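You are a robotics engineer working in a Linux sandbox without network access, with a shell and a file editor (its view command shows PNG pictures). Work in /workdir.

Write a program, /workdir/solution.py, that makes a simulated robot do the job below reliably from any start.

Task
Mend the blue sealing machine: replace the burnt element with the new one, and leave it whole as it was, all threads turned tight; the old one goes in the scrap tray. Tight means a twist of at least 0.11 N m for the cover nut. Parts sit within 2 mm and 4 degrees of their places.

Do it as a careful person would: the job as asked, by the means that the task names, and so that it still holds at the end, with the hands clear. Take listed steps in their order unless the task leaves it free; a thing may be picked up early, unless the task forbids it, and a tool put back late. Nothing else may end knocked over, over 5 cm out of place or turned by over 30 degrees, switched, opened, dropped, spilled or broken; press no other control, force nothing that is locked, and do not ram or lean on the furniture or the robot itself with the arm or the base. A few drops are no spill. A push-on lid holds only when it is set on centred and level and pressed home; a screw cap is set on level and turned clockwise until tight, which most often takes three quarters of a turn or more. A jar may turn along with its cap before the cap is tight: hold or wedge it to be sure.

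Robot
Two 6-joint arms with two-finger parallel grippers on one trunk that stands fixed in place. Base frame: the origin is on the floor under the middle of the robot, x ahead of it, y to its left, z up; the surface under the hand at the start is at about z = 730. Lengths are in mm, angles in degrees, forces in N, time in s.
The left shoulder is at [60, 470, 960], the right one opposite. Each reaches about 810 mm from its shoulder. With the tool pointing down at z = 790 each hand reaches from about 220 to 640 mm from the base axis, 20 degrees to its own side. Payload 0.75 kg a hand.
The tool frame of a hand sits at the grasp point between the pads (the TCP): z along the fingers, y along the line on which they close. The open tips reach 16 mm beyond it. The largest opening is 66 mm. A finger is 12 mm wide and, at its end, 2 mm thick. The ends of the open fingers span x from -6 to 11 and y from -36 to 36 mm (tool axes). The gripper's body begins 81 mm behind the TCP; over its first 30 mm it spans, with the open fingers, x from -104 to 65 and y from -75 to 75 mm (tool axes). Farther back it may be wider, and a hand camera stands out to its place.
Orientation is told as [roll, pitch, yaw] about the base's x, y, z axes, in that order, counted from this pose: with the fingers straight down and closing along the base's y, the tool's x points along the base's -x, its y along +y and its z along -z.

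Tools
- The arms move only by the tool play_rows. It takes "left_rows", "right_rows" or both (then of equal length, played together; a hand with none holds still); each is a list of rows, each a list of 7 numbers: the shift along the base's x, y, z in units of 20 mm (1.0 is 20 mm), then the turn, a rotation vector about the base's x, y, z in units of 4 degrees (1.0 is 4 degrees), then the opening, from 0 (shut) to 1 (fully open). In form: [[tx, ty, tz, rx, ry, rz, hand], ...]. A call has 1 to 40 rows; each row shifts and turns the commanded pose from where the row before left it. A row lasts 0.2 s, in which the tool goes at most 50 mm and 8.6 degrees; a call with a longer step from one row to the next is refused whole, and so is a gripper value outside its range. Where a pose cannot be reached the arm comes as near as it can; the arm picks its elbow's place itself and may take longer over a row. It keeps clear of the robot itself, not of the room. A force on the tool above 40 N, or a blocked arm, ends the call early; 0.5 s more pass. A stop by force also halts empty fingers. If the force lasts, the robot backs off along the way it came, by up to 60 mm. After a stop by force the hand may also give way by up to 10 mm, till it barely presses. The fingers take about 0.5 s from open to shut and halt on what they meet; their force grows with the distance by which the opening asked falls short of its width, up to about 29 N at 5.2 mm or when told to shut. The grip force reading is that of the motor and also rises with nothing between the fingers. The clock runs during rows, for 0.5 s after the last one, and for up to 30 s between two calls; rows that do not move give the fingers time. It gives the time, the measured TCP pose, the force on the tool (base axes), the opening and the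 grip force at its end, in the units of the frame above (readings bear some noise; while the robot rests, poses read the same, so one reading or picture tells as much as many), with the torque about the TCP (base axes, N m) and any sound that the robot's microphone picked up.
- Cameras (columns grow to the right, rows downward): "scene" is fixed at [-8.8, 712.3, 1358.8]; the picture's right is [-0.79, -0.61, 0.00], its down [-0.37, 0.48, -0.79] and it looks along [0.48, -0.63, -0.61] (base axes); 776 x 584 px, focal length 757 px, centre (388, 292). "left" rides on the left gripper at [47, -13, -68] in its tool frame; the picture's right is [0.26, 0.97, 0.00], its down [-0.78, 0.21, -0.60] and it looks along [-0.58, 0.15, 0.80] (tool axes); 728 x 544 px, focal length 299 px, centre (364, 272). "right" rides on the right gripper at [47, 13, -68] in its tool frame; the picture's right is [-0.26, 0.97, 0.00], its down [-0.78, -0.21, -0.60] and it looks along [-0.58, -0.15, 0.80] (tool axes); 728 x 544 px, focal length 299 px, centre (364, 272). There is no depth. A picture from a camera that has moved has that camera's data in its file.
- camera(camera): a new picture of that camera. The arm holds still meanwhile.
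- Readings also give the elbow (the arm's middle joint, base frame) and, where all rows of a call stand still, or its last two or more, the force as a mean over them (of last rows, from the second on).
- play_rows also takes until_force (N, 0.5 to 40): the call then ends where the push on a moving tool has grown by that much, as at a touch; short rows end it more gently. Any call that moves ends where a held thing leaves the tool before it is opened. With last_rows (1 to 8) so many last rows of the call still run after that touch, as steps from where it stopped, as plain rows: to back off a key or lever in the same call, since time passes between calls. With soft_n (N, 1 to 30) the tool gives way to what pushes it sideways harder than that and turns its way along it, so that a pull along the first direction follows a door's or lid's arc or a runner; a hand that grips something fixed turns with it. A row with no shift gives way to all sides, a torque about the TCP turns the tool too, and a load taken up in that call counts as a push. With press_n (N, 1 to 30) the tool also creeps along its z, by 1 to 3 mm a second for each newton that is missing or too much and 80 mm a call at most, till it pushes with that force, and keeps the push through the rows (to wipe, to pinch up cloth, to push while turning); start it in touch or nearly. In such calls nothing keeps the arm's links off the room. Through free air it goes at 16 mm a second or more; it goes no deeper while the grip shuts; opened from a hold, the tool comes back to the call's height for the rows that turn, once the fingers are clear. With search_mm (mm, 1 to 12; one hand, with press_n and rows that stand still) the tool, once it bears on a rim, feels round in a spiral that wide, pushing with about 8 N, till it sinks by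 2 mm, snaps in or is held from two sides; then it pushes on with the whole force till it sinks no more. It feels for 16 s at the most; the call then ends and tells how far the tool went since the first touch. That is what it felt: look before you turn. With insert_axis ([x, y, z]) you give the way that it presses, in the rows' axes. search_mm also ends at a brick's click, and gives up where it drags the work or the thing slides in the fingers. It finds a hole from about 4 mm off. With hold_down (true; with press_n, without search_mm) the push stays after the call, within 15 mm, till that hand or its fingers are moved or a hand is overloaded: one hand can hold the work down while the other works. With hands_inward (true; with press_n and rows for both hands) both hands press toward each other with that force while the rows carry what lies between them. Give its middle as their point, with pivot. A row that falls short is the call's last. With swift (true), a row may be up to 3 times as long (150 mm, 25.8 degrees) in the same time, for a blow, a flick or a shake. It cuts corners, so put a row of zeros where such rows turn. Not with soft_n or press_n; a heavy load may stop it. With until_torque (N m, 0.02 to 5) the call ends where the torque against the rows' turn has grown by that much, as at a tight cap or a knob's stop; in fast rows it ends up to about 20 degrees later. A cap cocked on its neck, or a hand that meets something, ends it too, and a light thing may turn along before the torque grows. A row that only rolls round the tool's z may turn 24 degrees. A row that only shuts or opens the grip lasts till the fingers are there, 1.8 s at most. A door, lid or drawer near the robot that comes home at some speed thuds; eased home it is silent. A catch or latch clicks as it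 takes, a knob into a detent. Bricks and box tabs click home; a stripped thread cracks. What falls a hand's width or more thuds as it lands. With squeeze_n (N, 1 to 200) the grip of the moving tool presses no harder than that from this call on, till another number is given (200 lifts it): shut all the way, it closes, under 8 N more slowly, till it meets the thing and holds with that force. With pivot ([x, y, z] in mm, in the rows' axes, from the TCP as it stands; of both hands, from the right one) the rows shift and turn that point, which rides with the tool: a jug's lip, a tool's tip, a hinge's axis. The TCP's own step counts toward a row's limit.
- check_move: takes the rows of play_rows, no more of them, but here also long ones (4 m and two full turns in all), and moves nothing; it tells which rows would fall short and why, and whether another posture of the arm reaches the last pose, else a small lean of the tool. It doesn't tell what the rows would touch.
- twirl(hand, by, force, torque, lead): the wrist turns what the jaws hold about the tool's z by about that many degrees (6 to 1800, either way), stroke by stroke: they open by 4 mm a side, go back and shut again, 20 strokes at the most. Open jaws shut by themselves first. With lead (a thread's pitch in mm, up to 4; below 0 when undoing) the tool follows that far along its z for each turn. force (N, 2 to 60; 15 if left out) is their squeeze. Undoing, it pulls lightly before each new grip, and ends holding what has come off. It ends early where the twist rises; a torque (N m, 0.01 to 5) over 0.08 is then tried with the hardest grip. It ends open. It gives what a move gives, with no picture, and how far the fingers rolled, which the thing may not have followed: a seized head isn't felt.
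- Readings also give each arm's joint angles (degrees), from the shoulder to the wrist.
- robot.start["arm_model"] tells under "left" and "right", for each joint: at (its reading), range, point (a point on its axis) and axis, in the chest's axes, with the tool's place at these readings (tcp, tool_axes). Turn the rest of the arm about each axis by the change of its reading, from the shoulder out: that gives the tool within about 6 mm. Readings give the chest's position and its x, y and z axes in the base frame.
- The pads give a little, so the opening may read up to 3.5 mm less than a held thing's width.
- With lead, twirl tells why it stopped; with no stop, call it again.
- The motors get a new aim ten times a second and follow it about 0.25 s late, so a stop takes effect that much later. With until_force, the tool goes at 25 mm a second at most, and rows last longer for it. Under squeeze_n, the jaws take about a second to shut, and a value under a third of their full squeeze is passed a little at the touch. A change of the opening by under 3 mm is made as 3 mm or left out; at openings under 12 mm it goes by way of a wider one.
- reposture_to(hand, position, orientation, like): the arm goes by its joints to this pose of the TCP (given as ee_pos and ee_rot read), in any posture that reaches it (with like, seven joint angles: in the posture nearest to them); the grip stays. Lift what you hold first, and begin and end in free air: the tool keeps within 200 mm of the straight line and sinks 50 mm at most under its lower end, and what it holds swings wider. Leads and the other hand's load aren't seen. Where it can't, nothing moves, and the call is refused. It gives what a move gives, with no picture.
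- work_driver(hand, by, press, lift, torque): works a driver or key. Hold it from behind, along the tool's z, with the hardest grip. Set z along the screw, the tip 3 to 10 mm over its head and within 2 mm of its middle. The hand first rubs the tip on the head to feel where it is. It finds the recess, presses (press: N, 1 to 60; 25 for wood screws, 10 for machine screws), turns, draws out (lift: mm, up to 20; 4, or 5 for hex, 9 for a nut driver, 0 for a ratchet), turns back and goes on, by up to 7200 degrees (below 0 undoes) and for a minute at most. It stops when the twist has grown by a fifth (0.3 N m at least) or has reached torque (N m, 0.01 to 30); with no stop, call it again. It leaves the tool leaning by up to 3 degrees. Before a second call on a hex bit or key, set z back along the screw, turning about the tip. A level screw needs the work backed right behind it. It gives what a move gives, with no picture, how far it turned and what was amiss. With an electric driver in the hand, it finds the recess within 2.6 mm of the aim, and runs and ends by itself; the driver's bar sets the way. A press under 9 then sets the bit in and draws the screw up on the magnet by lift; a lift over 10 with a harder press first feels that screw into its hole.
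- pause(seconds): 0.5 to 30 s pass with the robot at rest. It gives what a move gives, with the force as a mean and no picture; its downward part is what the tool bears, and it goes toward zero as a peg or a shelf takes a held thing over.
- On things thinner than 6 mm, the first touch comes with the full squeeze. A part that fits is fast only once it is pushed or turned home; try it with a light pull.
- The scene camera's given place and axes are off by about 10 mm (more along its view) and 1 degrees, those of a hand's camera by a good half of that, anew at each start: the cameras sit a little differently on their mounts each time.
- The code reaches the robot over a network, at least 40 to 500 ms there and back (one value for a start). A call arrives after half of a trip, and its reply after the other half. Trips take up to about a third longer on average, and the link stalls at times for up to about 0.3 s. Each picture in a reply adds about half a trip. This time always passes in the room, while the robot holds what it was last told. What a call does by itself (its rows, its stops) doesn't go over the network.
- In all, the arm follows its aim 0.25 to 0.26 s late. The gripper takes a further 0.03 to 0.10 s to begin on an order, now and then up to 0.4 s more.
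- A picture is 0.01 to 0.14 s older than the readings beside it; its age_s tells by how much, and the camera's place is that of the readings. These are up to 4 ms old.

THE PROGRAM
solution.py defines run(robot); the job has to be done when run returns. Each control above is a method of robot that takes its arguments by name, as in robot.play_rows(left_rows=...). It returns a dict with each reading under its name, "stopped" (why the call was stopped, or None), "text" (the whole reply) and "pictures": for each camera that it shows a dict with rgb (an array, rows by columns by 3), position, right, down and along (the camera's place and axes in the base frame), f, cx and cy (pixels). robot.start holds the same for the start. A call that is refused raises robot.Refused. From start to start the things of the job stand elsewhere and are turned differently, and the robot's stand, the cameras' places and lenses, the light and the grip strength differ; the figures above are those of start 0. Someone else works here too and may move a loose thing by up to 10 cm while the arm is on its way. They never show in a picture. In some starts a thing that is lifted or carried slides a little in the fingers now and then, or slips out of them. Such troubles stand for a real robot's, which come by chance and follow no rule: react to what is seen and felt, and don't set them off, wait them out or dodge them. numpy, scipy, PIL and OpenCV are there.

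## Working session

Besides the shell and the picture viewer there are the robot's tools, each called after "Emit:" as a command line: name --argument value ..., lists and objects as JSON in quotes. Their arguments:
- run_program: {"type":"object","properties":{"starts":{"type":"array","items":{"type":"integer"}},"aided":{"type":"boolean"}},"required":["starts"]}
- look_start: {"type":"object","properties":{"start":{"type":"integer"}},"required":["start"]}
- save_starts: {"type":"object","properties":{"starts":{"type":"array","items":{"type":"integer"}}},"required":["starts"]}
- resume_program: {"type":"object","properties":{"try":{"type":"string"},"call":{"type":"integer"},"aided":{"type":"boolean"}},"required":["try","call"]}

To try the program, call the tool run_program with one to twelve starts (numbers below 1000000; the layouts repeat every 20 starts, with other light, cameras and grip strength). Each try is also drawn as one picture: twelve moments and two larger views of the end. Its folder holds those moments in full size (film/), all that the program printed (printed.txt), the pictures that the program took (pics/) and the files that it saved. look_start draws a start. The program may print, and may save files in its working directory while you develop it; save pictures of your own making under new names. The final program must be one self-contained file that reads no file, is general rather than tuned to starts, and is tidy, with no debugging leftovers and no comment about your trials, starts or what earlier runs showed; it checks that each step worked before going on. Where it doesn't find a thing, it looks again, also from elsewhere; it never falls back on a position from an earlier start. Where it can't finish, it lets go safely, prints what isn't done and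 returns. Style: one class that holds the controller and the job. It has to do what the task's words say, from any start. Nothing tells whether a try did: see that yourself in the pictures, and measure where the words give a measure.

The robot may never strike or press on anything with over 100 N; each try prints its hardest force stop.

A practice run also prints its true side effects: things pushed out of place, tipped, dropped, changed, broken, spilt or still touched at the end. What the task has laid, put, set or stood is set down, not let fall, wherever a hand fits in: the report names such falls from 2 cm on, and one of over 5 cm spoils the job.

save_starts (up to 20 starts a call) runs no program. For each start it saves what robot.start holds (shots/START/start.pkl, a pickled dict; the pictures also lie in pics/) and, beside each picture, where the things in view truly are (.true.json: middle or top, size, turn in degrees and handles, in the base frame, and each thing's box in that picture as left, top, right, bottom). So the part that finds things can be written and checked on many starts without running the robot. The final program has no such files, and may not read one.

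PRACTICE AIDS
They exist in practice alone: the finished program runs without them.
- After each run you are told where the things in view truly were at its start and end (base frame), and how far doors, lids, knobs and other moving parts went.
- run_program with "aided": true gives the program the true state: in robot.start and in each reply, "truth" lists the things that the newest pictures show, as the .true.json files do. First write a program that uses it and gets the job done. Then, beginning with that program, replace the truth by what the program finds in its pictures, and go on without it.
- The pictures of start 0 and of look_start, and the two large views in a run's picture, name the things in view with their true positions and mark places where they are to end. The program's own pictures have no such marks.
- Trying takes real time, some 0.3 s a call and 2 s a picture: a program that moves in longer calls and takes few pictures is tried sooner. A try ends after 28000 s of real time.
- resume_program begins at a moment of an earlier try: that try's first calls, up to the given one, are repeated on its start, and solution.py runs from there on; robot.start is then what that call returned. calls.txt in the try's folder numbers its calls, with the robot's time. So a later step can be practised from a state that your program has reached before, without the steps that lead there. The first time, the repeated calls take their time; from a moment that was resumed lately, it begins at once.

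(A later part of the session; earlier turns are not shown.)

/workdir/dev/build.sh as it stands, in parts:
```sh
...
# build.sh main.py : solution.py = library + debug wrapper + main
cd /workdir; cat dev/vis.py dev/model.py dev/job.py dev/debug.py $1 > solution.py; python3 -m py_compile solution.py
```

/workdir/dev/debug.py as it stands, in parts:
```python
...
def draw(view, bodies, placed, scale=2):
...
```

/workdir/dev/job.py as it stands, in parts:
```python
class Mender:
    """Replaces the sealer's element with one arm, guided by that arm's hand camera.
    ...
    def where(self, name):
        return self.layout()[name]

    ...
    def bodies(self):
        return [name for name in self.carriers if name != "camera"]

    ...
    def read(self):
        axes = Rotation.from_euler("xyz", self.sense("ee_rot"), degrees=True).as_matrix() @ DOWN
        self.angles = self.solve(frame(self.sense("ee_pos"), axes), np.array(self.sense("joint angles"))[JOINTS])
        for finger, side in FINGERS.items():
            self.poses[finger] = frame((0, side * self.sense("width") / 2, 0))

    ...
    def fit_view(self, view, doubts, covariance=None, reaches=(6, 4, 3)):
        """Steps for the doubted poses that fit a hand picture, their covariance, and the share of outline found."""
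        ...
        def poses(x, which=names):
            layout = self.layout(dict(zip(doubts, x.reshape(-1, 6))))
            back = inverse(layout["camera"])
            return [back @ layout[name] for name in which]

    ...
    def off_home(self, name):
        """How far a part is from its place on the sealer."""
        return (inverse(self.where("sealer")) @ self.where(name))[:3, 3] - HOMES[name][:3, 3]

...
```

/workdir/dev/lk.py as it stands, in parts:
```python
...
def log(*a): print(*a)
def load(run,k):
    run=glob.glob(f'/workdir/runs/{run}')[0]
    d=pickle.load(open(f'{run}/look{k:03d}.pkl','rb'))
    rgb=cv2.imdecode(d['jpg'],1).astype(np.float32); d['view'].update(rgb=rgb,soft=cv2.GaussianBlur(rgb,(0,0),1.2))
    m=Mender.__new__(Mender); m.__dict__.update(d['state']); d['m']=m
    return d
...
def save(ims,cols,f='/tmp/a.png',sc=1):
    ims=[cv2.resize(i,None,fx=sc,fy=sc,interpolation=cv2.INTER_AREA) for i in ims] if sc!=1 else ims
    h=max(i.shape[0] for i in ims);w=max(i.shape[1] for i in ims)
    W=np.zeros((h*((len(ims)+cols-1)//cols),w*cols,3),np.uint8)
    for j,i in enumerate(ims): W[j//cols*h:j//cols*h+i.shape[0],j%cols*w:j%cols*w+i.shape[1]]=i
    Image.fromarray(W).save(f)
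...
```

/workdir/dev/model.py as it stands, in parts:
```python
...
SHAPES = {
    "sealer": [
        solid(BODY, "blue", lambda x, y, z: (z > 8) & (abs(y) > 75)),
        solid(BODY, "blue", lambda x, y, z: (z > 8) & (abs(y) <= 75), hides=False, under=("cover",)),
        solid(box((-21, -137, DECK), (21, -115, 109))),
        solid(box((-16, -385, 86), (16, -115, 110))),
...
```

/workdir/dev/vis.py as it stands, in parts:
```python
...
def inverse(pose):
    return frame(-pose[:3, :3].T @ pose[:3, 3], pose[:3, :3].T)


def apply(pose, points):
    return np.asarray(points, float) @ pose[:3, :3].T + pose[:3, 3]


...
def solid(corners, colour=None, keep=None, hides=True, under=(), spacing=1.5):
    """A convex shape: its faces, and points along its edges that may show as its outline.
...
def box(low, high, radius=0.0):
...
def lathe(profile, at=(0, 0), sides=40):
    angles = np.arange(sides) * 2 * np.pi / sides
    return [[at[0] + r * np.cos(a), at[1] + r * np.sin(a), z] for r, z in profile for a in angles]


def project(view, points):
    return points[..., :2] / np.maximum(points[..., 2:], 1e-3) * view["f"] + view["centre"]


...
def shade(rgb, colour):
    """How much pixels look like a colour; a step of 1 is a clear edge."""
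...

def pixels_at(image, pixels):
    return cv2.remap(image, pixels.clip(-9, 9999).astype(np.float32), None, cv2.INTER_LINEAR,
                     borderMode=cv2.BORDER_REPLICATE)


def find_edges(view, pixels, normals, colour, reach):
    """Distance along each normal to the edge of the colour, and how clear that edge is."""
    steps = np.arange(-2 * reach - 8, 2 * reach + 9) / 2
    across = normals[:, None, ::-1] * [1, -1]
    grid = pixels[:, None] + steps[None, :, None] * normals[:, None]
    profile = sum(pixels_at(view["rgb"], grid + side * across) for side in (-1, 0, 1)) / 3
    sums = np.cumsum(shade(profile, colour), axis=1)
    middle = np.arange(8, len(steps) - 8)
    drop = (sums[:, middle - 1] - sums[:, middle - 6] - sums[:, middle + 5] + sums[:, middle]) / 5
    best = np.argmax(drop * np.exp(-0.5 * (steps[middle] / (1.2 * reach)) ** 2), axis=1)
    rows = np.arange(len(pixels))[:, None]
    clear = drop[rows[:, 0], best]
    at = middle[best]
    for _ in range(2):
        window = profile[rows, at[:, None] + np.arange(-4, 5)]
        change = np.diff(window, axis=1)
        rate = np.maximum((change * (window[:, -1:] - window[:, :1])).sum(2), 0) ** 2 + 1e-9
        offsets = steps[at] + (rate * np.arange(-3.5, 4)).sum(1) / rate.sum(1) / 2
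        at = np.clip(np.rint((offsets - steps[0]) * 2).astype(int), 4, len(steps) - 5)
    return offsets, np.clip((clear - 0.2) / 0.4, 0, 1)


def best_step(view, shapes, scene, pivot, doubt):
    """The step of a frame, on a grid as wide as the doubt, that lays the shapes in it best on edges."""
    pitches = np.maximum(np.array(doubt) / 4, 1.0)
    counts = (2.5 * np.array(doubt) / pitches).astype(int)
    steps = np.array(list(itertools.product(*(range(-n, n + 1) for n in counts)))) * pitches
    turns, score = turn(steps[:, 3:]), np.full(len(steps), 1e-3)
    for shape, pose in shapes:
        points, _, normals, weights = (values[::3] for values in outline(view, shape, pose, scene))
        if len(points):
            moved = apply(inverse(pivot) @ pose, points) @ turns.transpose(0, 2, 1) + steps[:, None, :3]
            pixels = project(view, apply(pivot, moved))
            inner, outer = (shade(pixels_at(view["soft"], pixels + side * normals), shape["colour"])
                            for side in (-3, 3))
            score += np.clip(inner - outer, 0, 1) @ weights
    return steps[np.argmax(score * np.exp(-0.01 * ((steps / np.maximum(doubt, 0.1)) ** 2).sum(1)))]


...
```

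```bash
cd /workdir; python3 - <<'EOF'
import json,glob
for s in (7,):
  for f in sorted(glob.glob(f'shots/{s}/**/*scene*.true.json',recursive=True))[:1]:
    d=json.load(open(f)); print(d.keys())
    for k,v in d.items():
      if isinstance(v,list):
        for t in v: print(t)
EOF
grep -n "" runs/031_start30/log.txt | sed -n '/checkpoint fit_cap2/,/checkpoint mishap2/p' | grep -vE ":      \." | cut -c1-200;  grep -vE "^      \." runs/031_start33/log.txt | cut -c1-220 | sed -n '1,60p'
```

```text
dict_keys(['time_s', 'things'])
{'name': 'new element', 'centre': [315.0, -50.0, 756.0], 'size': [196.0, 14.0, 4.0], 'yaw': -90.0, 'tilt': 0, 'foot_top_z': [754.0, 758.0], 'box': [478, 398, 543, 524]}
{'name': 'non-stick cover', 'centre': [430.0, -160.0, 803.0], 'size': [140.0, 76.0, 13.0], 'yaw': -90.0, 'tilt': 0, 'foot_top_z': [797.0, 810.0], 'box': [374, 303, 485, 379]}
{'name': 'terminal cap', 'centre': [430.0, -72.0, 815.0], 'size': [16.0, 16.0, 15.0], 'yaw': -90.0, 'tilt': 0, 'foot_top_z': [807.0, 822.0], 'box': [395, 355, 412, 376]}
{'name': 'terminal cap', 'centre': [430.0, -248.0, 815.0], 'size': [16.0, 16.0, 15.0], 'yaw': -90.0, 'tilt': 0, 'foot_top_z': [807.0, 822.0], 'box': [450, 286, 464, 303]}
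{'name': 'cover nut', 'centre': [402.0, -118.0, 807.0], 'size': [22.0, 22.0, 16.0], 'yaw': -90.0, 'tilt': 0, 'foot_top_z': [799.0, 815.0], 'box': [435, 343, 458, 366]}
{'name': 'cover nut', 'centre': [458.0, -202.0, 807.0], 'size': [22.0, 22.0, 16.0], 'yaw': -90.0, 'tilt': 0, 'foot_top_z': [799.0, 815.0], 'box': [410, 302, 431, 322]}
{'name': 'burnt element', 'centre': [430.0, -160.0, 805.0], 'size': [196.0, 14.0, 4.0], 'yaw': -90.0, 'tilt': 0, 'foot_top_z': [803.0, 807.0], 'box': [393, 298, 465, 382]}
{'name': 'scrap tray', 'top': [310.0, -330.0, 744.0], 'size': [240.0, 70.0], 'yaw': -90.0}
{'name': 'sealing machine arm', 'centre': [430.0, -412.0, 843.0], 'moves': 'turns', 'axis': [1.0, 0.0, 0.0], 'pivot': [430.0, -286.0, 838.0], 'now': 178.0, 'shut_open': [0.0, 178.0], 'box': [454, 196, 526, 271]}
{'name': 'blue sealing machine', 'centre': [426.0, -160.0, 794.0], 'size': [270.0, 89.0, 108.0], 'yaw': -90.0, 'tilt': 0, 'foot_top_z': [740.0, 848.0], 'box': [347, 263, 500, 462]}
{'name': 'sealer repair work board', 'centre': [355.0, -180.0, 742.0], 'size': [900.0, 360.0, 24.0], 'yaw': -90.0, 'tilt': 0, 'foot_top_z': [730.0, 754.0], 'box': [159, 238, 697, 584]}
{'name': 'scrap tray', 'centre': [310.0, -330.0, 751.0], 'size': [250.0, 80.0, 22.0], 'yaw': -90.0, 'tilt': 0, 'foot_top_z': [740.0, 762.0], 'box': [516, 280, 618, 391]}
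{'name': 'sealer repair leaflet', 'centre': [673.0, -128.0, 863.0], 'size': [420.0, 193.0, 265.0], 'yaw': -95.0, 'tilt': 0, 'foot_top_z': [730.0, 995.0], 'box': [0, 106, 379, 500]}
494:== checkpoint fit_cap2 443 783.0
496:look 96 [445] board:0.00[-0.58 -0.16  0.26] sealer:0.91[ 0.19 -0.06  0.1 ] len=433
498:look 97 [448] board:0.00[ 0.03 -0.14 -0.18] sealer:0.00[0. 0. 0.] cover:0.95[ 0.03 -0.17  0.    0.06] len=248
500:look 98 [450] board:0.00[0. 0. 0.] sealer:0.00[0. 0. 0.] cover:0.00[0. 0. 0. 0.] len=291
501:== MISHAP ('fit', 'cover') RuntimeError('the cover is not where it was') pick <- fit <- attempt
502:== checkpoint mishap1 450 807.3
506:look 99 [454] board:0.00[-0.56 -0.15  0.22] sealer:0.91[-0.05 -0.08 -0.04] len=436
508:look 100 [457] board:0.00[0. 0. 0.] sealer:0.00[0. 0. 0.] cover:0.00[0. 0. 0. 0.] len=250
510:spot 101 [459] cover 0.69 (array([ -78.48, -455.73,    0.  ]), np.float64(-89.99999999999999))
512:spot 102 [461] cover 0.69 (array([ -36.48, -455.73,    0.  ]), np.float64(-89.99999999999999))
513:look 103 [461] board:0.00[ 0.04 -0.02  0.  ] sealer:0.00[0. 0. 0.] cover:0.19[ 2.57 -0.    0.   -0.01] len=272
515:spot 104 [463] cover 0.71 (array([-61.71,  29.71,   0.  ]), np.float64(2.0))
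517:spot 105 [465] cover 0.69 (array([-64.71,   5.71,   0.  ]), np.float64(-6.000000000000001))
518:look 106 [465] board:0.00[-0.13 -0.03  0.27] sealer:0.81[ 0.35  0.52 -0.13] cover:0.05[7.16 0.12 0.02 1.14] len=390
520:spot 107 [467] cover 0.66 (array([-57.67,  64.71,   0.  ]), np.float64(2.0))
522:spot 108 [469] cover 0.66 (array([-57.67,  37.71,   0.  ]), np.float64(2.0))
523:look 109 [469] board:0.00[-0.22 -0.3   0.1 ] sealer:0.77[ 0.51  0.38 -0.17] cover:0.00[0. 0. 0. 0.] len=380
525:spot 110 [471] cover 0.69 (array([-143.43, -389.83,    0.  ]), np.float64(-0.0))
527:spot 111 [473] cover 0.77 (array([-143.43, -389.83,    0.  ]), np.float64(-0.0))
528:look 112 [473] board:0.00[ 0.15 -0.07  0.03] sealer:0.00[0. 0. 0.] cover:0.33[-4.36 -3.11  0.01  0.83] len=245
530:spot 113 [475] cover 0.77 (array([-61.85,  60.57,   0.  ]), np.float64(2.0))
532:spot 114 [477] cover 0.67 (array([-61.85,   0.57,   0.  ]), np.float64(-6.000000000000001))
533:look 115 [477] board:0.00[-0.55 -0.36  0.21] sealer:0.84[ 0.75  0.18 -0.22] cover:0.06[ 5.44 -1.07  0.02  1.12] len=370
535:spot 116 [479] cover 0.68 (array([ 16.07, 151.91,   0.  ]), np.float64(-88.0))
537:spot 117 [481] cover 0.63 (array([ 76.07, 103.91,   0.  ]), np.float64(-0.0))
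538:look 118 [481] board:0.00[-1.   -0.2   0.11] sealer:0.82[ 0.36 -0.11 -0.08] cover:0.32[ 8.59 -0.87  0.07 -0.18] len=515
540:spot 119 [483] cover 0.69 (array([  89.62, -155.72,    0.  ]), np.float64(-0.0))
542:spot 120 [485] cover 0.69 (array([  89.62, -212.72,    0.  ]), np.float64(-0.0))
543:look 121 [485] board:0.00[ 0.04 -0.01 -0.  ] sealer:0.00[0. 0. 0.] cover:0.23[1.12 0.   0.   0.03] len=234
545:spot 122 [487] cover 0.69 (array([  87.49, -261.49,    0.  ]), np.float64(-0.0))
547:spot 123 [489] cover 0.69 (array([  90.49, -219.49,    0.  ]), np.float64(-0.0))
548:look 124 [489] board:0.00[-0.03  0.01  0.  ] sealer:0.00[0. 0. 0.] cover:0.23[-0.63 -0.   -0.    0.05] len=255
549:== MISHAP ('fit', 'cover') RuntimeError('the cover was not found') locate <- pick <- fit <- attempt
550:== checkpoint mishap2 489 896.3
look 1 [4] joints:0.00[-0.27 -0.05 -0.08  1.28 -1.48 -0.6 ] camera:0.88[ 0.15  0.83 -0.97  0.29 -0.45  0.02] board:0.00[ -5.71 -15.94   0.6    0.04  -0.     1.77] cover:1.00[-0.28  0.19  0.01] sealer:0.90[] len=411
look 2 [6] joints:0.00[ 0.06  0.07 -0.08 -0.05  0.23  0.73] camera:0.80[ 0.34  0.02 -0.01  0.01 -0.17  0.02] board:0.00[-0.63  0.1   0.06 -0.04  0.03  0.46] cover:1.00[-0.02 -0.   -0.  ] sealer:0.88[] len=505
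look 3 [8] joints:0.00[ 0.69 -0.44  0.31  0.26 -0.26  1.72] camera:0.88[-0.87 -0.03  0.12  0.01  0.47  0.04] board:0.00[-4.16 -4.43  1.15  0.02 -0.04  1.37] cover:0.91[0.13 0.06 0.06] sealer:0.95[] len=446
look 4 [11] joints:0.00[ 0.23 -0.36  0.45  0.14 -0.11 -1.02] camera:0.61[-0.45 -0.26  0.02 -0.17  0.25 -0.01] board:0.00[-2.51 -0.27  0.85  0.12 -0.03 -1.01] cover:0.84[ 0.08 -0.05 -0.03] sealer:0.84[] len=533
look 5 [13] joints:0.00[ 0.01  0.06 -0.    0.02 -0.11 -0.61] camera:0.91[-0.03 -0.01 -0.01 -0.01  0.02  0.  ] board:0.00[ 0.09 -0.64 -0.71 -0.03  0.01 -0.64] cover:0.70[-0.01 -0.02  0.  ] sealer:0.91[] len=375
look 6 [15] joints:0.00[ 0.11  0.15 -0.2   0.06  0.01 -0.1 ] camera:0.86[ 0.01  0.   -0.04  0.   -0.01  0.  ] board:0.00[ 0.18 -1.21 -0.61 -0.01 -0.   -0.22] cover:0.81[ 0.   -0.01  0.  ] sealer:0.87[] len=260
look 7 [17] joints:0.00[ 0.03  0.22 -0.11  0.04 -0.14 -0.04] camera:0.63[ 0.01  0.   -0.    0.   -0.01  0.  ] board:0.00[-0.09 -0.73 -0.2  -0.01 -0.01 -0.2 ] cover:0.98[-0.    0.02 -0.  ] sealer:0.54[] len=207
look 8 [19] joints:0.00[ 0.15  0.03 -0.11 -0.16  0.2   0.01] camera:0.72[ 0.01 -0.   -0.    0.   -0.    0.01] board:0.00[-0.12 -0.24  0.26 -0.01 -0.02 -0.05] cover:1.00[-0.04 -0.   -0.  ] sealer:0.87[] len=491
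   truth new(265,300,756;-90;0) cover(380,190,803;-90;0) cap(380,278,815;-90;0) cap(380,102,815;-90;0) nut(352,232,807;-90;0) nut(408,148,807;-90;0) old(380,190,805;-90;0) sealer(376,190,794;-90;0) tray(260,20,751;-90;0)
== checkpoint calibrate 19 50.8
spot 9 [21] tray 0.51 (array([-41.15,  -4.51,   0.  ]), np.float64(-31.999999999999993))
spot 10 [23] tray 0.40 (array([-50.15, -19.51,   0.  ]), np.float64(-2.0))
spot 11 [25] tray 0.40 (array([ -8.63, 377.76,   0.  ]), np.float64(2.0))
spot 12 [27] tray 1.00 (array([-120.95, -176.86,    0.  ]), np.float64(-0.0))
spot 13 [29] tray 0.97 (array([-117.95, -167.86,    0.  ]), np.float64(2.0))
look 14 [29] board:0.00[-0.58  0.39 -0.42] sealer:0.52[1.29 1.45 0.33] tray:0.88[-1.17 -2.89 -0.18 -1.8 ] len=231
   truth new(265,300,756;-90;0) cover(380,190,803;-90;0) cap(380,278,815;-90;0) cap(380,102,815;-90;0) nut(352,232,807;-90;0) nut(408,148,807;-90;0) old(380,190,805;-90;0) tray(260,20,751;-90;0) sealer(376,190,794;-90;0)
== checkpoint locate_tray 29 71.8
spot 15 [31] new element 0.95 (array([-115.82,  109.83,   14.  ]), np.float64(-2.0))
spot 16 [33] new element 0.98 (array([-113.82,  107.83,   14.  ]), np.float64(-0.0))
look 17 [33] board:0.00[-0.22  0.   -0.1 ] sealer:0.71[ 0.04 -0.18  0.07] new element:0.83[-1.25  2.    0.17  0.04] len=316
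   truth new(265,300,756;-90;0) cover(380,190,803;-90;0) cap(380,278,815;-90;0) cap(380,102,815;-90;0) nut(352,232,807;-90;0) nut(408,148,807;-90;0) old(380,190,805;-90;0) sealer(376,190,794;-90;0) tray(260,20,751;-90;0)
== checkpoint locate_newelement 33 80.0
look 18 [35] board:0.00[-0.14  0.06 -0.13] sealer:0.83[0.13 0.13 0.13] len=179
look 19 [37] board:0.00[ 0.16 -0.03 -0.11] sealer:0.94[-0.28 -0.64 -0.13] len=418
look 20 [40] board:0.00[ 0.35 -0.01  0.04] sealer:0.80[-0.17  0.16  0.05] nut 1:0.43[0.64] len=189
look 21 [43] board:0.00[ 0.05 -0.01 -0.17] sealer:0.94[ 0.47  0.11 -0.12] len=417
look 22 [45] board:0.00[0.37 0.02 0.01] sealer:0.83[-0.41 -0.44  0.17] nut 1:0.38[0.97] len=207
== MISHAP ('park', 'nut 1') RuntimeError('the nut 1 is not on its stud') see_nut <- see_nut <- go_to_nut <- unscrew <- park <- attempt
== checkpoint mishap1 45 97.4
look 23 [49] board:0.00[-0.33  0.02 -0.06] sealer:0.85[0.28 0.82 0.04] len=185
look 24 [51] board:0.00[ 0.06 -0.03 -0.15] sealer:0.95[ 0.05 -0.38 -0.19] len=407
look 25 [54] board:0.00[0.28 0.01 0.14] sealer:0.85[-0.49 -0.35  0.09] nut 1:0.38[0.8] len=207
look 26 [57] board:0.00[ 0.19 -0.03 -0.15] sealer:0.94[ 0.39  0.37 -0.02] len=419
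look 27 [59] board:0.00[ 0.15 -0.01  0.03] sealer:0.84[-0.4  -0.3   0.06] nut 1:0.49[0.66] len=195
   rise 0.66 [[352.0, 232.0, 807.0, -90.0, 0], [408.0, 148.0, 807.0, -90.0, 0]] [[376.0, 190.0, 794.0, -90.0, 0]]
   wrench 70 False [ 2.04  0.38 24.05]
look 28 [81] board:0.00[ 0.04  0.06 -0.09] sealer:0.65[-0.3   0.03 -0.06] nut 1:0.40[1.26] len=172
look 29 [84] board:0.00[ 0.3  -0.03 -0.05] sealer:0.94[0.26 0.48 0.06] len=416
look 30 [86] board:0.00[-0.01  0.05  0.04] sealer:0.83[-0.08 -0.32  0.16] nut 1:0.35[1.29] len=193
== MISHAP ('park', 'nut 1') RuntimeError('the nut 1 is not on its stud') see_nut <- see_nut <- stroke <- unscrew <- park <- attempt
== checkpoint mishap2 86 163.1
look 31 [90] board:0.00[-0.23  0.05 -0.1 ] sealer:0.84[ 0.64  0.49 -0.02] len=184
look 32 [92] board:0.00[ 0.27 -0.04 -0.04] sealer:0.93[-0.23 -0.47 -0.15] len=419
look 33 [95] board:0.00[ 0.22 -0.   -0.02] sealer:0.78[-0.31 -0.28  0.09] nut 1:0.40[1.13] len=187
look 34 [98] board:0.00[ 0.09 -0.01 -0.03] sealer:0.94[ 0.12  0.66 -0.11] len=418
look 35 [100] board:0.00[0.15 0.03 0.11] sealer:0.83[-0.28 -0.75  0.2 ] nut 1:0.35[1.3] len=194
== MISHAP ('park', 'nut 1') RuntimeError('the nut 1 is not on its stud') see_nut <- see_nut <- go_to_nut <- unscrew <- park <- attempt
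== checkpoint mishap3 100 184.7
```

```bash
cd /workdir; python3 dev/lk.py 3 0.7 031_start33:20,27,28 031_start30:98,101,111
```

```text
(no output)
```

View /tmp/a.png

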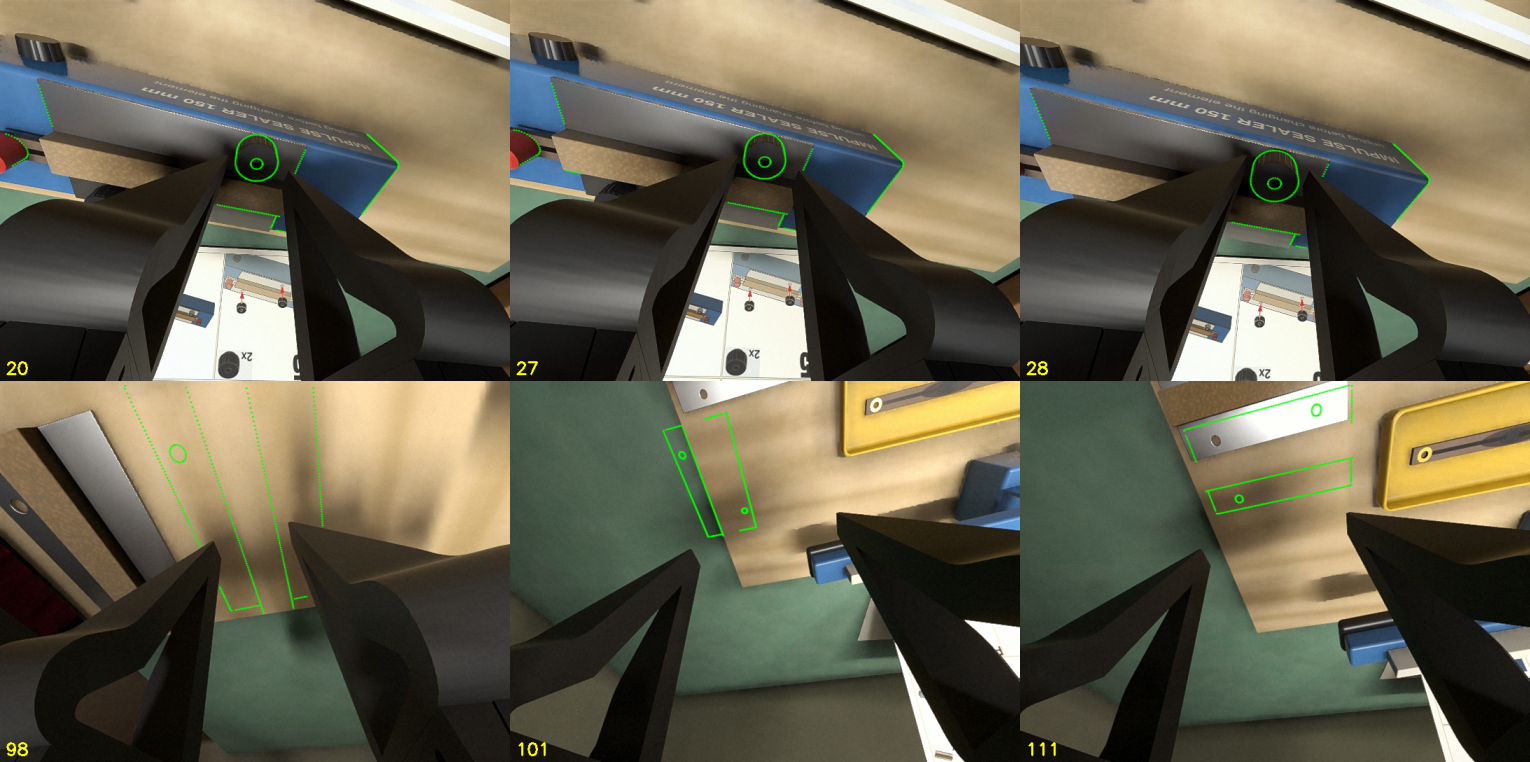

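```bash
cd /workdir; cat > /tmp/t.py <<'EOF'
exec(open('/workdir/dev/lk.py').read().split("if __name__")[0])
import glob,os
# in-hand steps
for run in sorted(glob.glob('/workdir/runs/03[01]*')):
    out=[]
    for f in sorted(glob.glob(run+'/look*.pkl')):
        d=pickle.load(open(f,'rb'))
        if 'doubts' not in d: continue
        for i,n in enumerate(d['doubts']):
            if d['state']['carriers'].get(n)=='tool' and n!='camera':
                s=d['x'].reshape(-1,6)[i]
                out.append(f"{n[:3]}{d['shots']}:{np.linalg.norm(s[:3]):.1f}/{np.linalg.norm(s[3:]):.1f}")
    print(os.path.basename(run),' '.join(out))
ims=[]
pad=[solid(box((-8,-322,110),(8,-182,126)),'grey'),solid(box((-16, -385, 86), (16, -115, 110)),'blue')]
for run,k in (('031_start30',119),('031_start30',123),('031_start30',121),('031_start27',58)):
    d=load(run,k); m=d['m']
    ims.append(draw(d['view'],[pad],[inverse(m.where('camera'))@m.where('sealer')],1))
save(ims,2)
EOF
python3 /tmp/t.py
```

```text
030_start1 nut31:0.4/0.0 nut48:0.8/0.0 cov55:1.2/0.5 cap62:1.0/0.0 cap69:0.6/0.0 old77:0.3/0.3 old78:2.2/1.0 new85:0.7/1.1 cap91:1.4/0.0 cap102:1.4/0.0 cov109:0.2/0.4 cov110:0.4/1.0 nut116:0.8/0.0 nut130:0.9/0.0
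030_start8 nut29:0.7/0.0 nut30:0.9/2.4 nut46:0.2/0.0 cov53:0.2/0.9 cap60:0.6/0.0 cap67:0.4/0.0 old75:0.3/0.1 new82:0.3/0.5 cap88:1.3/0.0 cap94:0.8/0.0
031_start22 nut31:0.5/0.0 nut47:0.3/0.0 cov54:0.9/0.7 cap61:1.1/0.0 cap68:0.3/0.0 old76:0.5/0.2 new83:0.9/0.7 cap89:0.4/0.0 cap95:0.9/0.0 cov102:0.7/0.3 nut108:0.2/0.0 nut121:0.7/0.0
031_start24 nut31:1.1/0.0 nut48:0.4/0.0 cov60:0.3/0.5 cap67:1.7/0.0 cap74:0.6/0.0 old82:0.7/0.3 new89:1.7/1.0 cap95:0.4/0.0 cap101:1.2/0.0 cov108:2.8/2.2 nut114:0.5/0.0 nut127:0.3/0.0
031_start27 nut29:0.5/0.0 nut45:0.3/0.0 cov52:0.3/1.9 cov53:2.0/26.0
031_start30 nut29:1.1/0.0 nut46:0.7/0.0 cov53:3.7/3.4 cap60:1.0/0.0 cap67:1.4/0.0 old75:0.1/0.1 new82:1.1/0.6 cap88:0.9/0.0 cap94:0.2/0.0
031_start33 
031_start35 nut31:1.1/0.0 nut47:0.2/0.0 cov54:0.7/0.5 cap61:1.5/0.0 cap68:0.5/0.0 old76:0.3/0.3 new83:0.8/0.5 cap89:1.0/0.0 cap95:1.1/0.0 cov102:0.2/0.4 nut108:0.8/0.0 nut122:0.9/0.0
```

View /tmp/a.png

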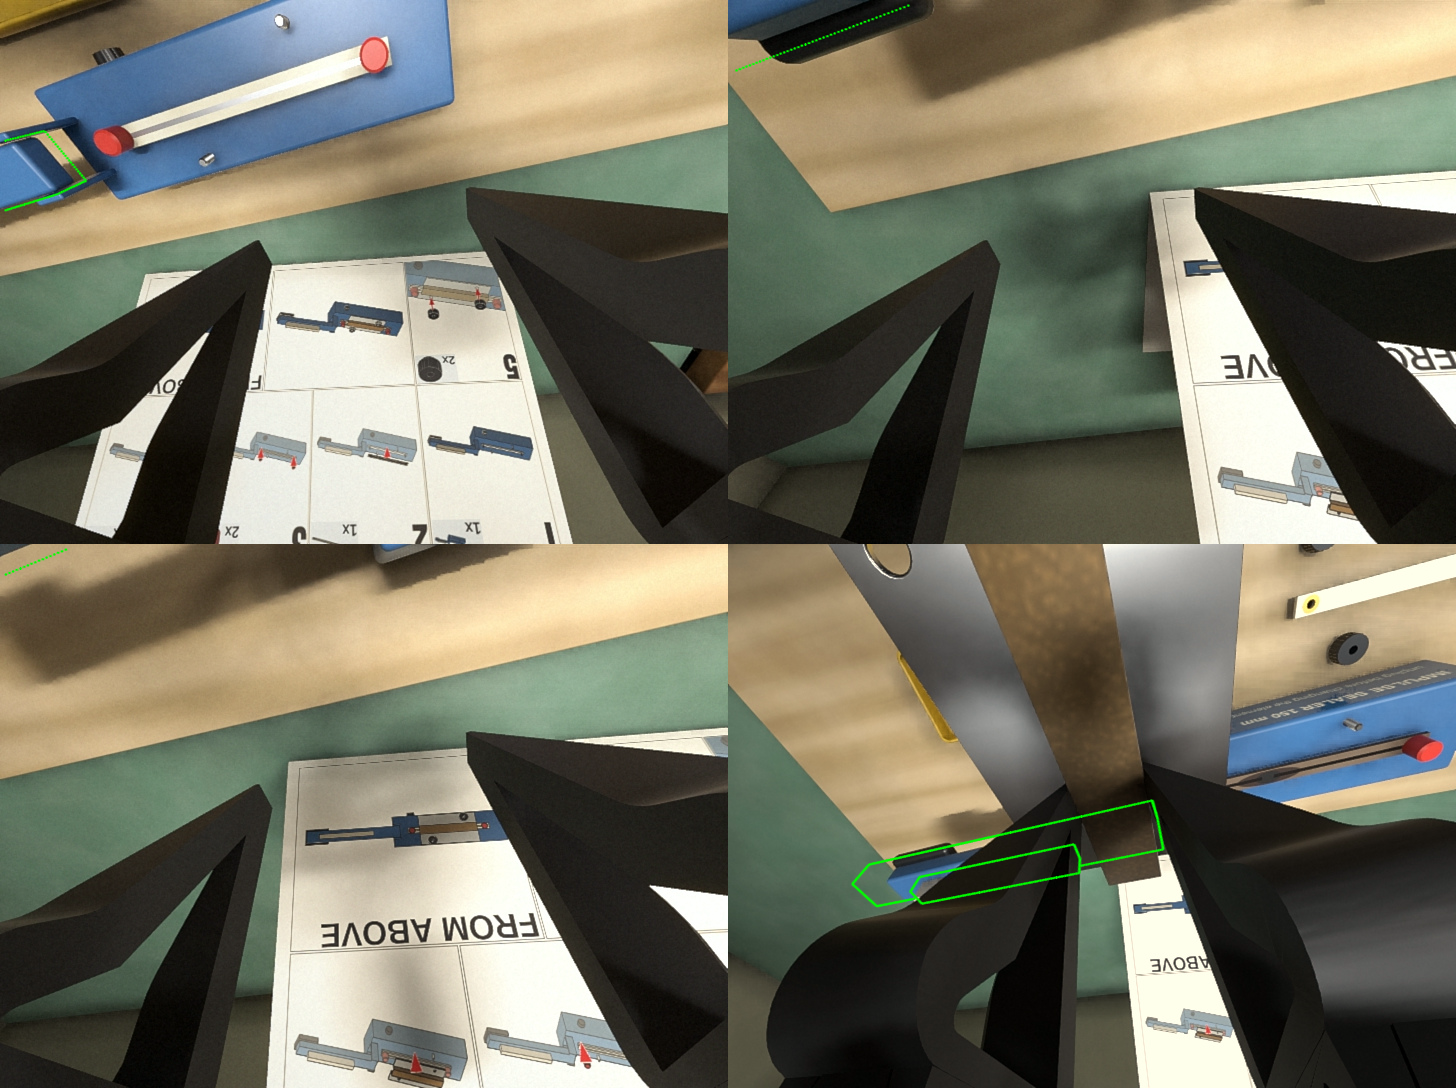

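```bash
cd /workdir; cat > /tmp/t.py <<'EOF'
exec(open('/workdir/dev/lk.py').read().split("if __name__")[0])
import glob,os
ims=[]
pad=[solid(box((-8,-322,110),(8,-182,126)),'grey',hides=False),solid(box((-16, -365, 86), (16, -140, 110)),'blue',hides=False)]
for run in sorted(glob.glob('/workdir/runs/03[01]*')):
    for f in sorted(glob.glob(run+'/look*.pkl')):
        d=pickle.load(open(f,'rb'))
        m=Mender.__new__(Mender); m.__dict__.update(d['state'])
        P=inverse(m.where('camera'))@m.where('sealer')
        pts=apply(P,[(0,-322,126),(0,-182,126),(0,-250,126)]); px=project(d['view'],pts)
        if (pts[:,2]>20).all() and (px[:,0]>0).all() and (px[:,0]<728).all() and (px[:,1]>0).all() and (px[:,1]<260).all():
            print(run,d['shots'],px.ravel(),pts[:,2])
            d=load(os.path.basename(run),d['shots']); ims.append(draw(d['view'],[pad],[P],1)[:330])
save(ims[:6],2)
EOF
python3 /tmp/t.py
```

```text
/workdir/runs/030_start8 113 [138.42 159.87 437.52  65.45 280.2  115.12] [140.2  119.32 129.46]
/workdir/runs/030_start8 138 [190.71 234.52 443.36 171.38 312.1  204.18] [166.92 145.8  156.06]
```

View /tmp/a.png

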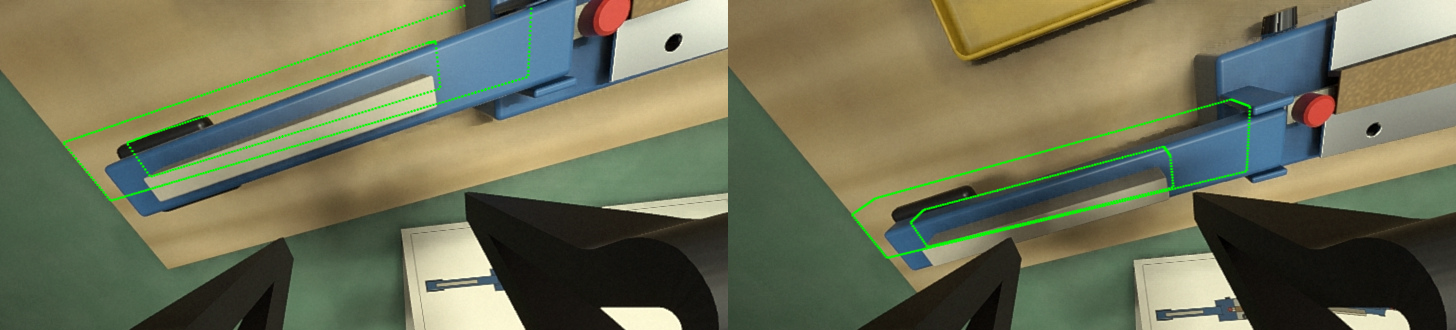

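```bash
cd /workdir; cat > /tmp/t.py <<'EOF'
exec(open('/workdir/dev/lk.py').read().split("if __name__")[0])
ims=[]
for run,k in (('031_start33',20),('031_start33',28),('031_start27',36),('031_start22',22),('031_start24',22),('031_start35',22)):
    d=load(run,k); m=d['m']; v=d['view']
    nut=[n for n in d['doubts'] if 'nut' in n][0]
    P=d['placed'][m.bodies().index(nut)]
    c=project(v,apply(P,(0,0,12))).astype(int)
    crop=v['rgb'][c[1]-60:c[1]+60,c[0]-60:c[0]+60]
    print(run,k,np.median(crop[55:65,40:50].reshape(-1,3),axis=0), crop[55:65,40:50,1].std())
    g=(255*(np.clip(crop,0,255)/110).clip(0,1)**0.8).astype(np.uint8)
    ims.append(cv2.resize(g,None,fx=4,fy=4,interpolation=cv2.INTER_CUBIC))
save(ims,3)
EOF
python3 /tmp/t.py; for r in runs/03[01]*; do echo $r $(grep -oE "nut [12]:[0-9.]+" $r/log.txt | cut -d: -f2 | sort | head -8); done
```

```text
031_start33 20 [28. 26. 25.] 5.2333922
031_start33 28 [18. 16. 14.] 1.2700787
031_start27 36 [19. 18. 17.] 1.1424098
031_start22 22 [21. 19. 18.] 1.9948934
031_start24 22 [25. 23. 22.] 1.9235384
031_start35 22 [17. 16. 15.] 0.7520638
runs/030_start1 0.49 0.51 0.54 0.54 0.55 0.57 0.59 0.61
runs/030_start8 0.41 0.41 0.46 0.54 0.55 0.59 0.59 0.62
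runs/031_start22 0.50 0.53 0.56 0.57 0.58 0.59 0.60 0.62
runs/031_start24 0.54 0.57 0.58 0.61 0.62 0.62 0.62 0.63
runs/031_start27 0.57 0.57 0.58 0.61 0.63 0.65 0.65 0.66
runs/031_start30 0.48 0.51 0.54 0.58 0.58 0.60 0.61 0.67
runs/031_start33 0.35 0.35 0.38 0.38 0.40 0.40 0.43 0.49
runs/031_start35 0.48 0.54 0.54 0.56 0.56 0.58 0.59 0.61
```

View /tmp/a.png

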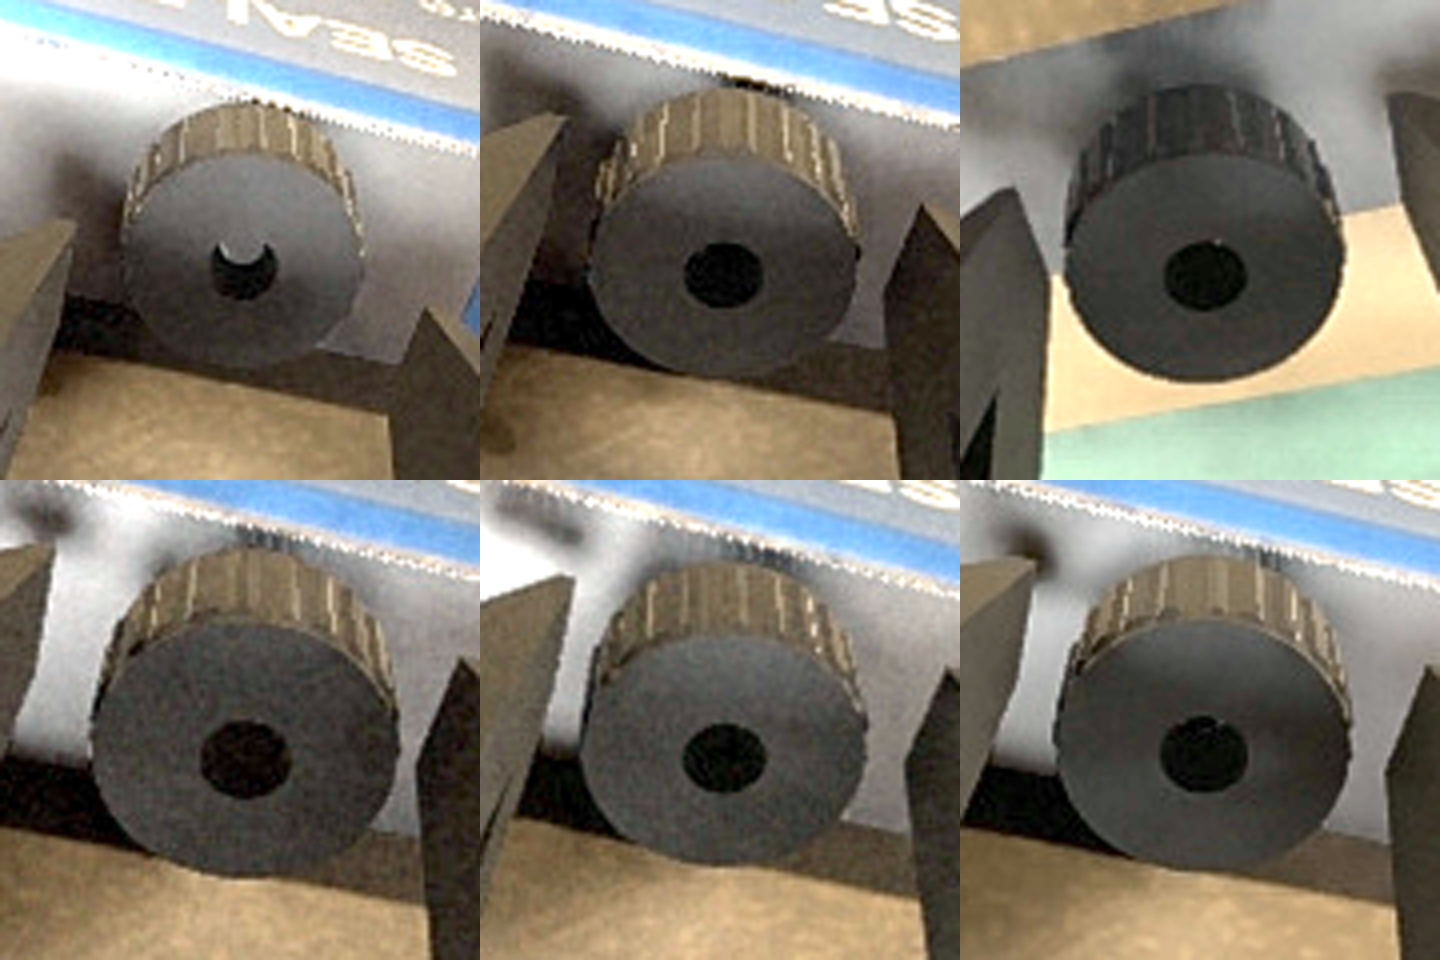

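```bash
cd /workdir; mkdir -p dev/old/c6; cp dev/*.py dev/old/c6/; python3 - <<'EOF'
import re
s=open('dev/vis.py').read()
old=s[s.index("def pixels_at("):s.index("def find_edges(")]
new='''def contrast(inner, outer, colour):
    """How clear an edge of the colour there is between two sets of pixels."""
    if colour == "any":
        return np.linalg.norm(np.log((inner + 15) / (outer + 15)), axis=-1) / 0.5
    return shade(inner, colour) - shade(outer, colour)


'''+old
s=s.replace(old,new)
s=s.replace('''    sums = np.cumsum(shade(profile, colour), axis=1)
    middle = np.arange(8, len(steps) - 8)
    drop = (sums[:, middle - 1] - sums[:, middle - 6] - sums[:, middle + 5] + sums[:, middle]) / 5
''','''    middle = np.arange(8, len(steps) - 8)
    drop = sum(contrast(profile[:, middle - k], profile[:, middle + k], colour) for k in range(1, 6)) / 5
''')
s=s.replace('''            inner, outer = (shade(pixels_at(view["soft"], pixels + side * normals), shape["colour"])
                            for side in (-3, 3))
            score += np.clip(inner - outer, 0, 1) @ weights
''','''            inner, outer = (pixels_at(view["soft"], pixels + side * normals) for side in (-3, 3))
            score += np.clip(contrast(inner, outer, shape["colour"]), 0, 1) @ weights
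''')
open('dev/vis.py','w').write(s)
EOF
cat > /tmp/t.py <<'EOF'
exec(open('/workdir/dev/lk.py').read().split("if __name__")[0])
import glob,os
data=[];absent=[]
for run in sorted(glob.glob('/workdir/runs/03[01]*')):
    for f in sorted(glob.glob(run+'/look*.pkl')):
        d=pickle.load(open(f,'rb'))
        if 'doubts' not in d: continue
        n=[n for n in d['doubts'] if 'nut' in n]
        if n and d['state']['carriers'][n[0]]=='sealer':
            d=load(os.path.basename(run),d['shots']); del d['jpg']; d['view']['rgb']=d['view']['rgb'].astype(np.float16); d['view']['soft']=None; d['run']=os.path.basename(run); d['nut']=n[0]; data.append(d)
print(len(data))
side=[(10.75, 4.8), (11.15, 5.3), (11.15, 16.3), (10.75, 17)]
bore=solid(lathe([(3.1, 16.9), (3.1, 17)], sides=20), "dark", hides=False, spacing=1)
V={'old':SHAPES['nut'],'any':[solid(lathe(side),'any'),bore],
   'top':[solid(lathe(side),'any',lambda x,y,z:z<16.4),solid(lathe([(10.9,16.8),(10.9,16.9)]),'any',hides=False),bore],
   'toponly':[solid(lathe(side)),solid(lathe([(10.9,16.8),(10.9,16.9)]),'any',hides=False,spacing=1),bore]}
for key,sh in V.items():
    SHAPES['nut']=sh; E={}
    for d in data:
        v=dict(d['view']); v['rgb']=v['rgb'].astype(np.float32); v['soft']=cv2.GaussianBlur(v['rgb'],(0,0),1.2); m=d['m']; n=d['nut']
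        st,c,s=m.fit_view(v,d['doubts'])
        rise=m.off_home(n)[2]+st[n][2]
        p=(m.poses['board']@m.where(n))[:2,3]
        t=min((t for t in d['truth'] if t['name']=='cover nut' and 'yaw' in t),key=lambda t:np.linalg.norm(np.array(t['centre'][:2])-p))
        ph=(t['yaw']+90)/360; 
        if len(m.todo)>10: # unscrewing: phase known
            tr=ph+np.round(t['centre'][2]-807-ph); E.setdefault(d['run'],[]).append((rise-tr,s[n]))
        else: E.setdefault(d['run'],[]).append((np.nan,s[n]))
    print(key,' | '.join(f"{np.nanmean(np.array(e)[:,0]):.2f}±{np.nanstd(np.array(e)[:,0]):.2f} s{np.min(np.array(e)[:,1]):.2f}" for e in E.values()))
EOF
python3 /tmp/t.py
```

```text
187
old 0.04±0.52 s0.49 | 0.07±0.60 s0.54 | 0.30±0.59 s0.56 | 0.31±0.54 s0.55 | 0.25±0.45 s0.57 | 0.20±0.44 s0.48 | 0.27±0.49 s0.35 | 0.40±0.62 s0.54
any 0.08±0.55 s0.28 | 0.11±0.60 s0.76 | 0.28±0.58 s0.73 | 0.28±0.51 s0.71 | 0.26±0.46 s0.79 | 0.21±0.43 s0.70 | 0.28±0.53 s0.64 | 0.36±0.59 s0.72
top 0.03±0.61 s0.26 | 0.07±0.62 s0.73 | 0.22±0.59 s0.71 | 0.24±0.53 s0.70 | 0.21±0.48 s0.71 | 0.14±0.43 s0.62 | 0.31±0.52 s0.59 | 0.28±0.60 s0.73
toponly 0.03±0.63 s0.32 | 0.06±0.62 s0.66 | 0.22±0.60 s0.60 | 0.26±0.55 s0.62 | 0.20±0.47 s0.60 | 0.15±0.44 s0.53 | 0.36±0.49 s0.50 | 0.28±0.63 s0.62
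```

```bash
cd /workdir; sed -i 's/tr=ph+np.round(t\[.centre.\]\[2\]-807-ph)/tr=ph+np.round(rise-0.6-ph)/' /tmp/t.py; sed -i "s/^        ph=/        if s[n]<0.45: print(key,d['run'],d['shots'],s[n],st[n][2])\n        ph=/" /tmp/t.py; python3 /tmp/t.py
```

```text
187
old 031_start33 20 0.42678933371945776 0.5786722637946086
old 031_start33 22 0.3883723152733793 1.0128437864444093
old 031_start33 25 0.40359442194003076 0.8170602498537026
old 031_start33 28 0.40959380040003746 1.2930433984068472
old 031_start33 30 0.3504411800590803 1.2650639061394549
old 031_start33 33 0.40930824550378425 1.1542744563600082
old 031_start33 35 0.3490543011458004 1.3506398532065729
old 0.68±0.14 s0.49 | 0.63±0.29 s0.54 | 0.80±0.16 s0.56 | 0.78±0.25 s0.55 | 0.50±0.31 s0.57 | 0.61±0.33 s0.48 | 0.77±0.15 s0.35 | 0.90±0.17 s0.54
any 030_start1 136 0.27540827646336763 -1.406140765213226
any 0.73±0.09 s0.28 | 0.68±0.25 s0.76 | 0.78±0.17 s0.73 | 0.80±0.24 s0.71 | 0.57±0.32 s0.79 | 0.62±0.32 s0.70 | 0.78±0.09 s0.64 | 0.86±0.19 s0.72
top 030_start1 134 0.25525337081249344 -1.7542096457624703
top 030_start1 135 0.2878816129100843 -1.5760335363128541
top 030_start1 136 0.27168054694885535 -1.5093360150490878
top 0.67±0.09 s0.26 | 0.63±0.24 s0.73 | 0.72±0.18 s0.71 | 0.83±0.16 s0.70 | 0.77±0.23 s0.71 | 0.67±0.30 s0.62 | 0.81±0.12 s0.59 | 0.78±0.19 s0.73
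toponly 030_start1 134 0.3338890552323971 -1.691647688552482
toponly 030_start1 135 0.40653969045620425 -1.4519434084388718
toponly 030_start1 136 0.3180950145751643 -1.4691645637435347
toponly 0.68±0.10 s0.32 | 0.68±0.22 s0.66 | 0.72±0.19 s0.60 | 0.79±0.20 s0.62 | 0.76±0.25 s0.60 | 0.62±0.30 s0.53 | 0.86±0.11 s0.50 | 0.84±0.14 s0.62
```

```bash
cd /workdir; python3 dev/lk.py 3 2 crop=240,100,500,320 030_start1:131,132,133,134,135,136; grep -A1 -E "^look 13[1-9]" runs/030_start1/log.txt | grep -vE "^      \.|--" | cut -c1-200
```

```text
look 131 [607] board:0.00[-0.33  0.33 -0.22] sealer:0.67[ 0.82 -0.29  0.31] nut 2:0.83[-0.11] len=427
   rise 5.89 [[351.0, 283.0, 807.0, 113.0, 0], [408.0, 199.0, 813.0, 112.0, 0]] [[375.0, 241.0, 794.0, -90.0, 0]]
look 132 [617] board:0.00[-0.5   0.34 -0.24] sealer:0.67[-0.26 -0.02 -0.02] nut 2:0.78[-0.75] len=418
   rise 5.15 [[351.0, 283.0, 807.0, 113.0, 0], [408.0, 199.0, 813.0, 143.0, 0]] [[375.0, 241.0, 794.0, -90.0, 0]]
look 133 [626] board:0.00[-0.62  0.44 -0.39] sealer:0.69[0.55 0.1  0.03] nut 2:0.90[-0.85] len=398
   rise 4.29 [[351.0, 283.0, 807.0, 113.0, 0], [408.0, 199.0, 812.0, 171.0, 0]] [[375.0, 241.0, 794.0, -90.0, 0]]
look 134 [637] board:0.00[-0.34  0.37 -0.2 ] sealer:0.66[-0.51 -0.13  0.02] nut 2:0.88[-1.04] len=427
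   rise 3.25 [[351.0, 283.0, 807.0, 113.0, 0], [408.0, 199.0, 811.0, -163.0, 0]] [[375.0, 241.0, 794.0, -90.0, 0]]
look 135 [647] board:0.00[-0.43  0.4  -0.23] sealer:0.67[0.16 0.48 0.01] nut 2:0.86[-0.92] len=421
   rise 2.34 [[351.0, 283.0, 807.0, 113.0, 0], [408.0, 199.0, 810.0, -135.0, 0]] [[375.0, 241.0, 794.0, -90.0, 0]]
look 136 [655] board:0.00[-0.5   0.52 -0.2 ] sealer:0.67[-0.   -0.54 -0.03] nut 2:0.94[-0.84] len=404
   rise 1.50 [[351.0, 283.0, 807.0, 113.0, 0], [408.0, 199.0, 809.0, -102.0, 0]] [[375.0, 241.0, 794.0, -90.0, 0]]
look 137 [663] board:0.00[-0.4   0.42 -0.24] sealer:0.67[-0.02  0.31 -0.04] nut 2:0.95[-0.83] len=421
   rise 0.67 [[351.0, 283.0, 807.0, 113.0, 0], [408.0, 199.0, 808.0, 7.0, 0]] [[375.0, 241.0, 794.0, -90.0, 0]]
look 138 [714] board:0.00[-0.34 -0.27  0.06] sealer:0.79[-0.53  0.28 -0.22] nut 2:0.49[0.25] len=559
   truth new(379,241,805;-90;0) cover(380,242,803;-90;0) cap(379,329,815;-91;0) cap(380,153,815;-92;0) nut(351,283,807;113;0) nut(407,199,807;88;0) old(261,69,746;-89;0) sealer(375,241,794;-90;0) tray
look 139 [716] board:0.00[-0.41 -0.17  0.01] sealer:0.77[ 0.29 -0.06  0.07] len=555
   truth new(379,241,805;-90;0) cover(380,242,803;-90;0) cap(379,329,815;-91;0) cap(380,153,815;-92;0) nut(351,283,807;113;0) nut(407,199,807;88;0) old(261,69,746;-89;0) sealer(375,241,794;-90;0) tray
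```

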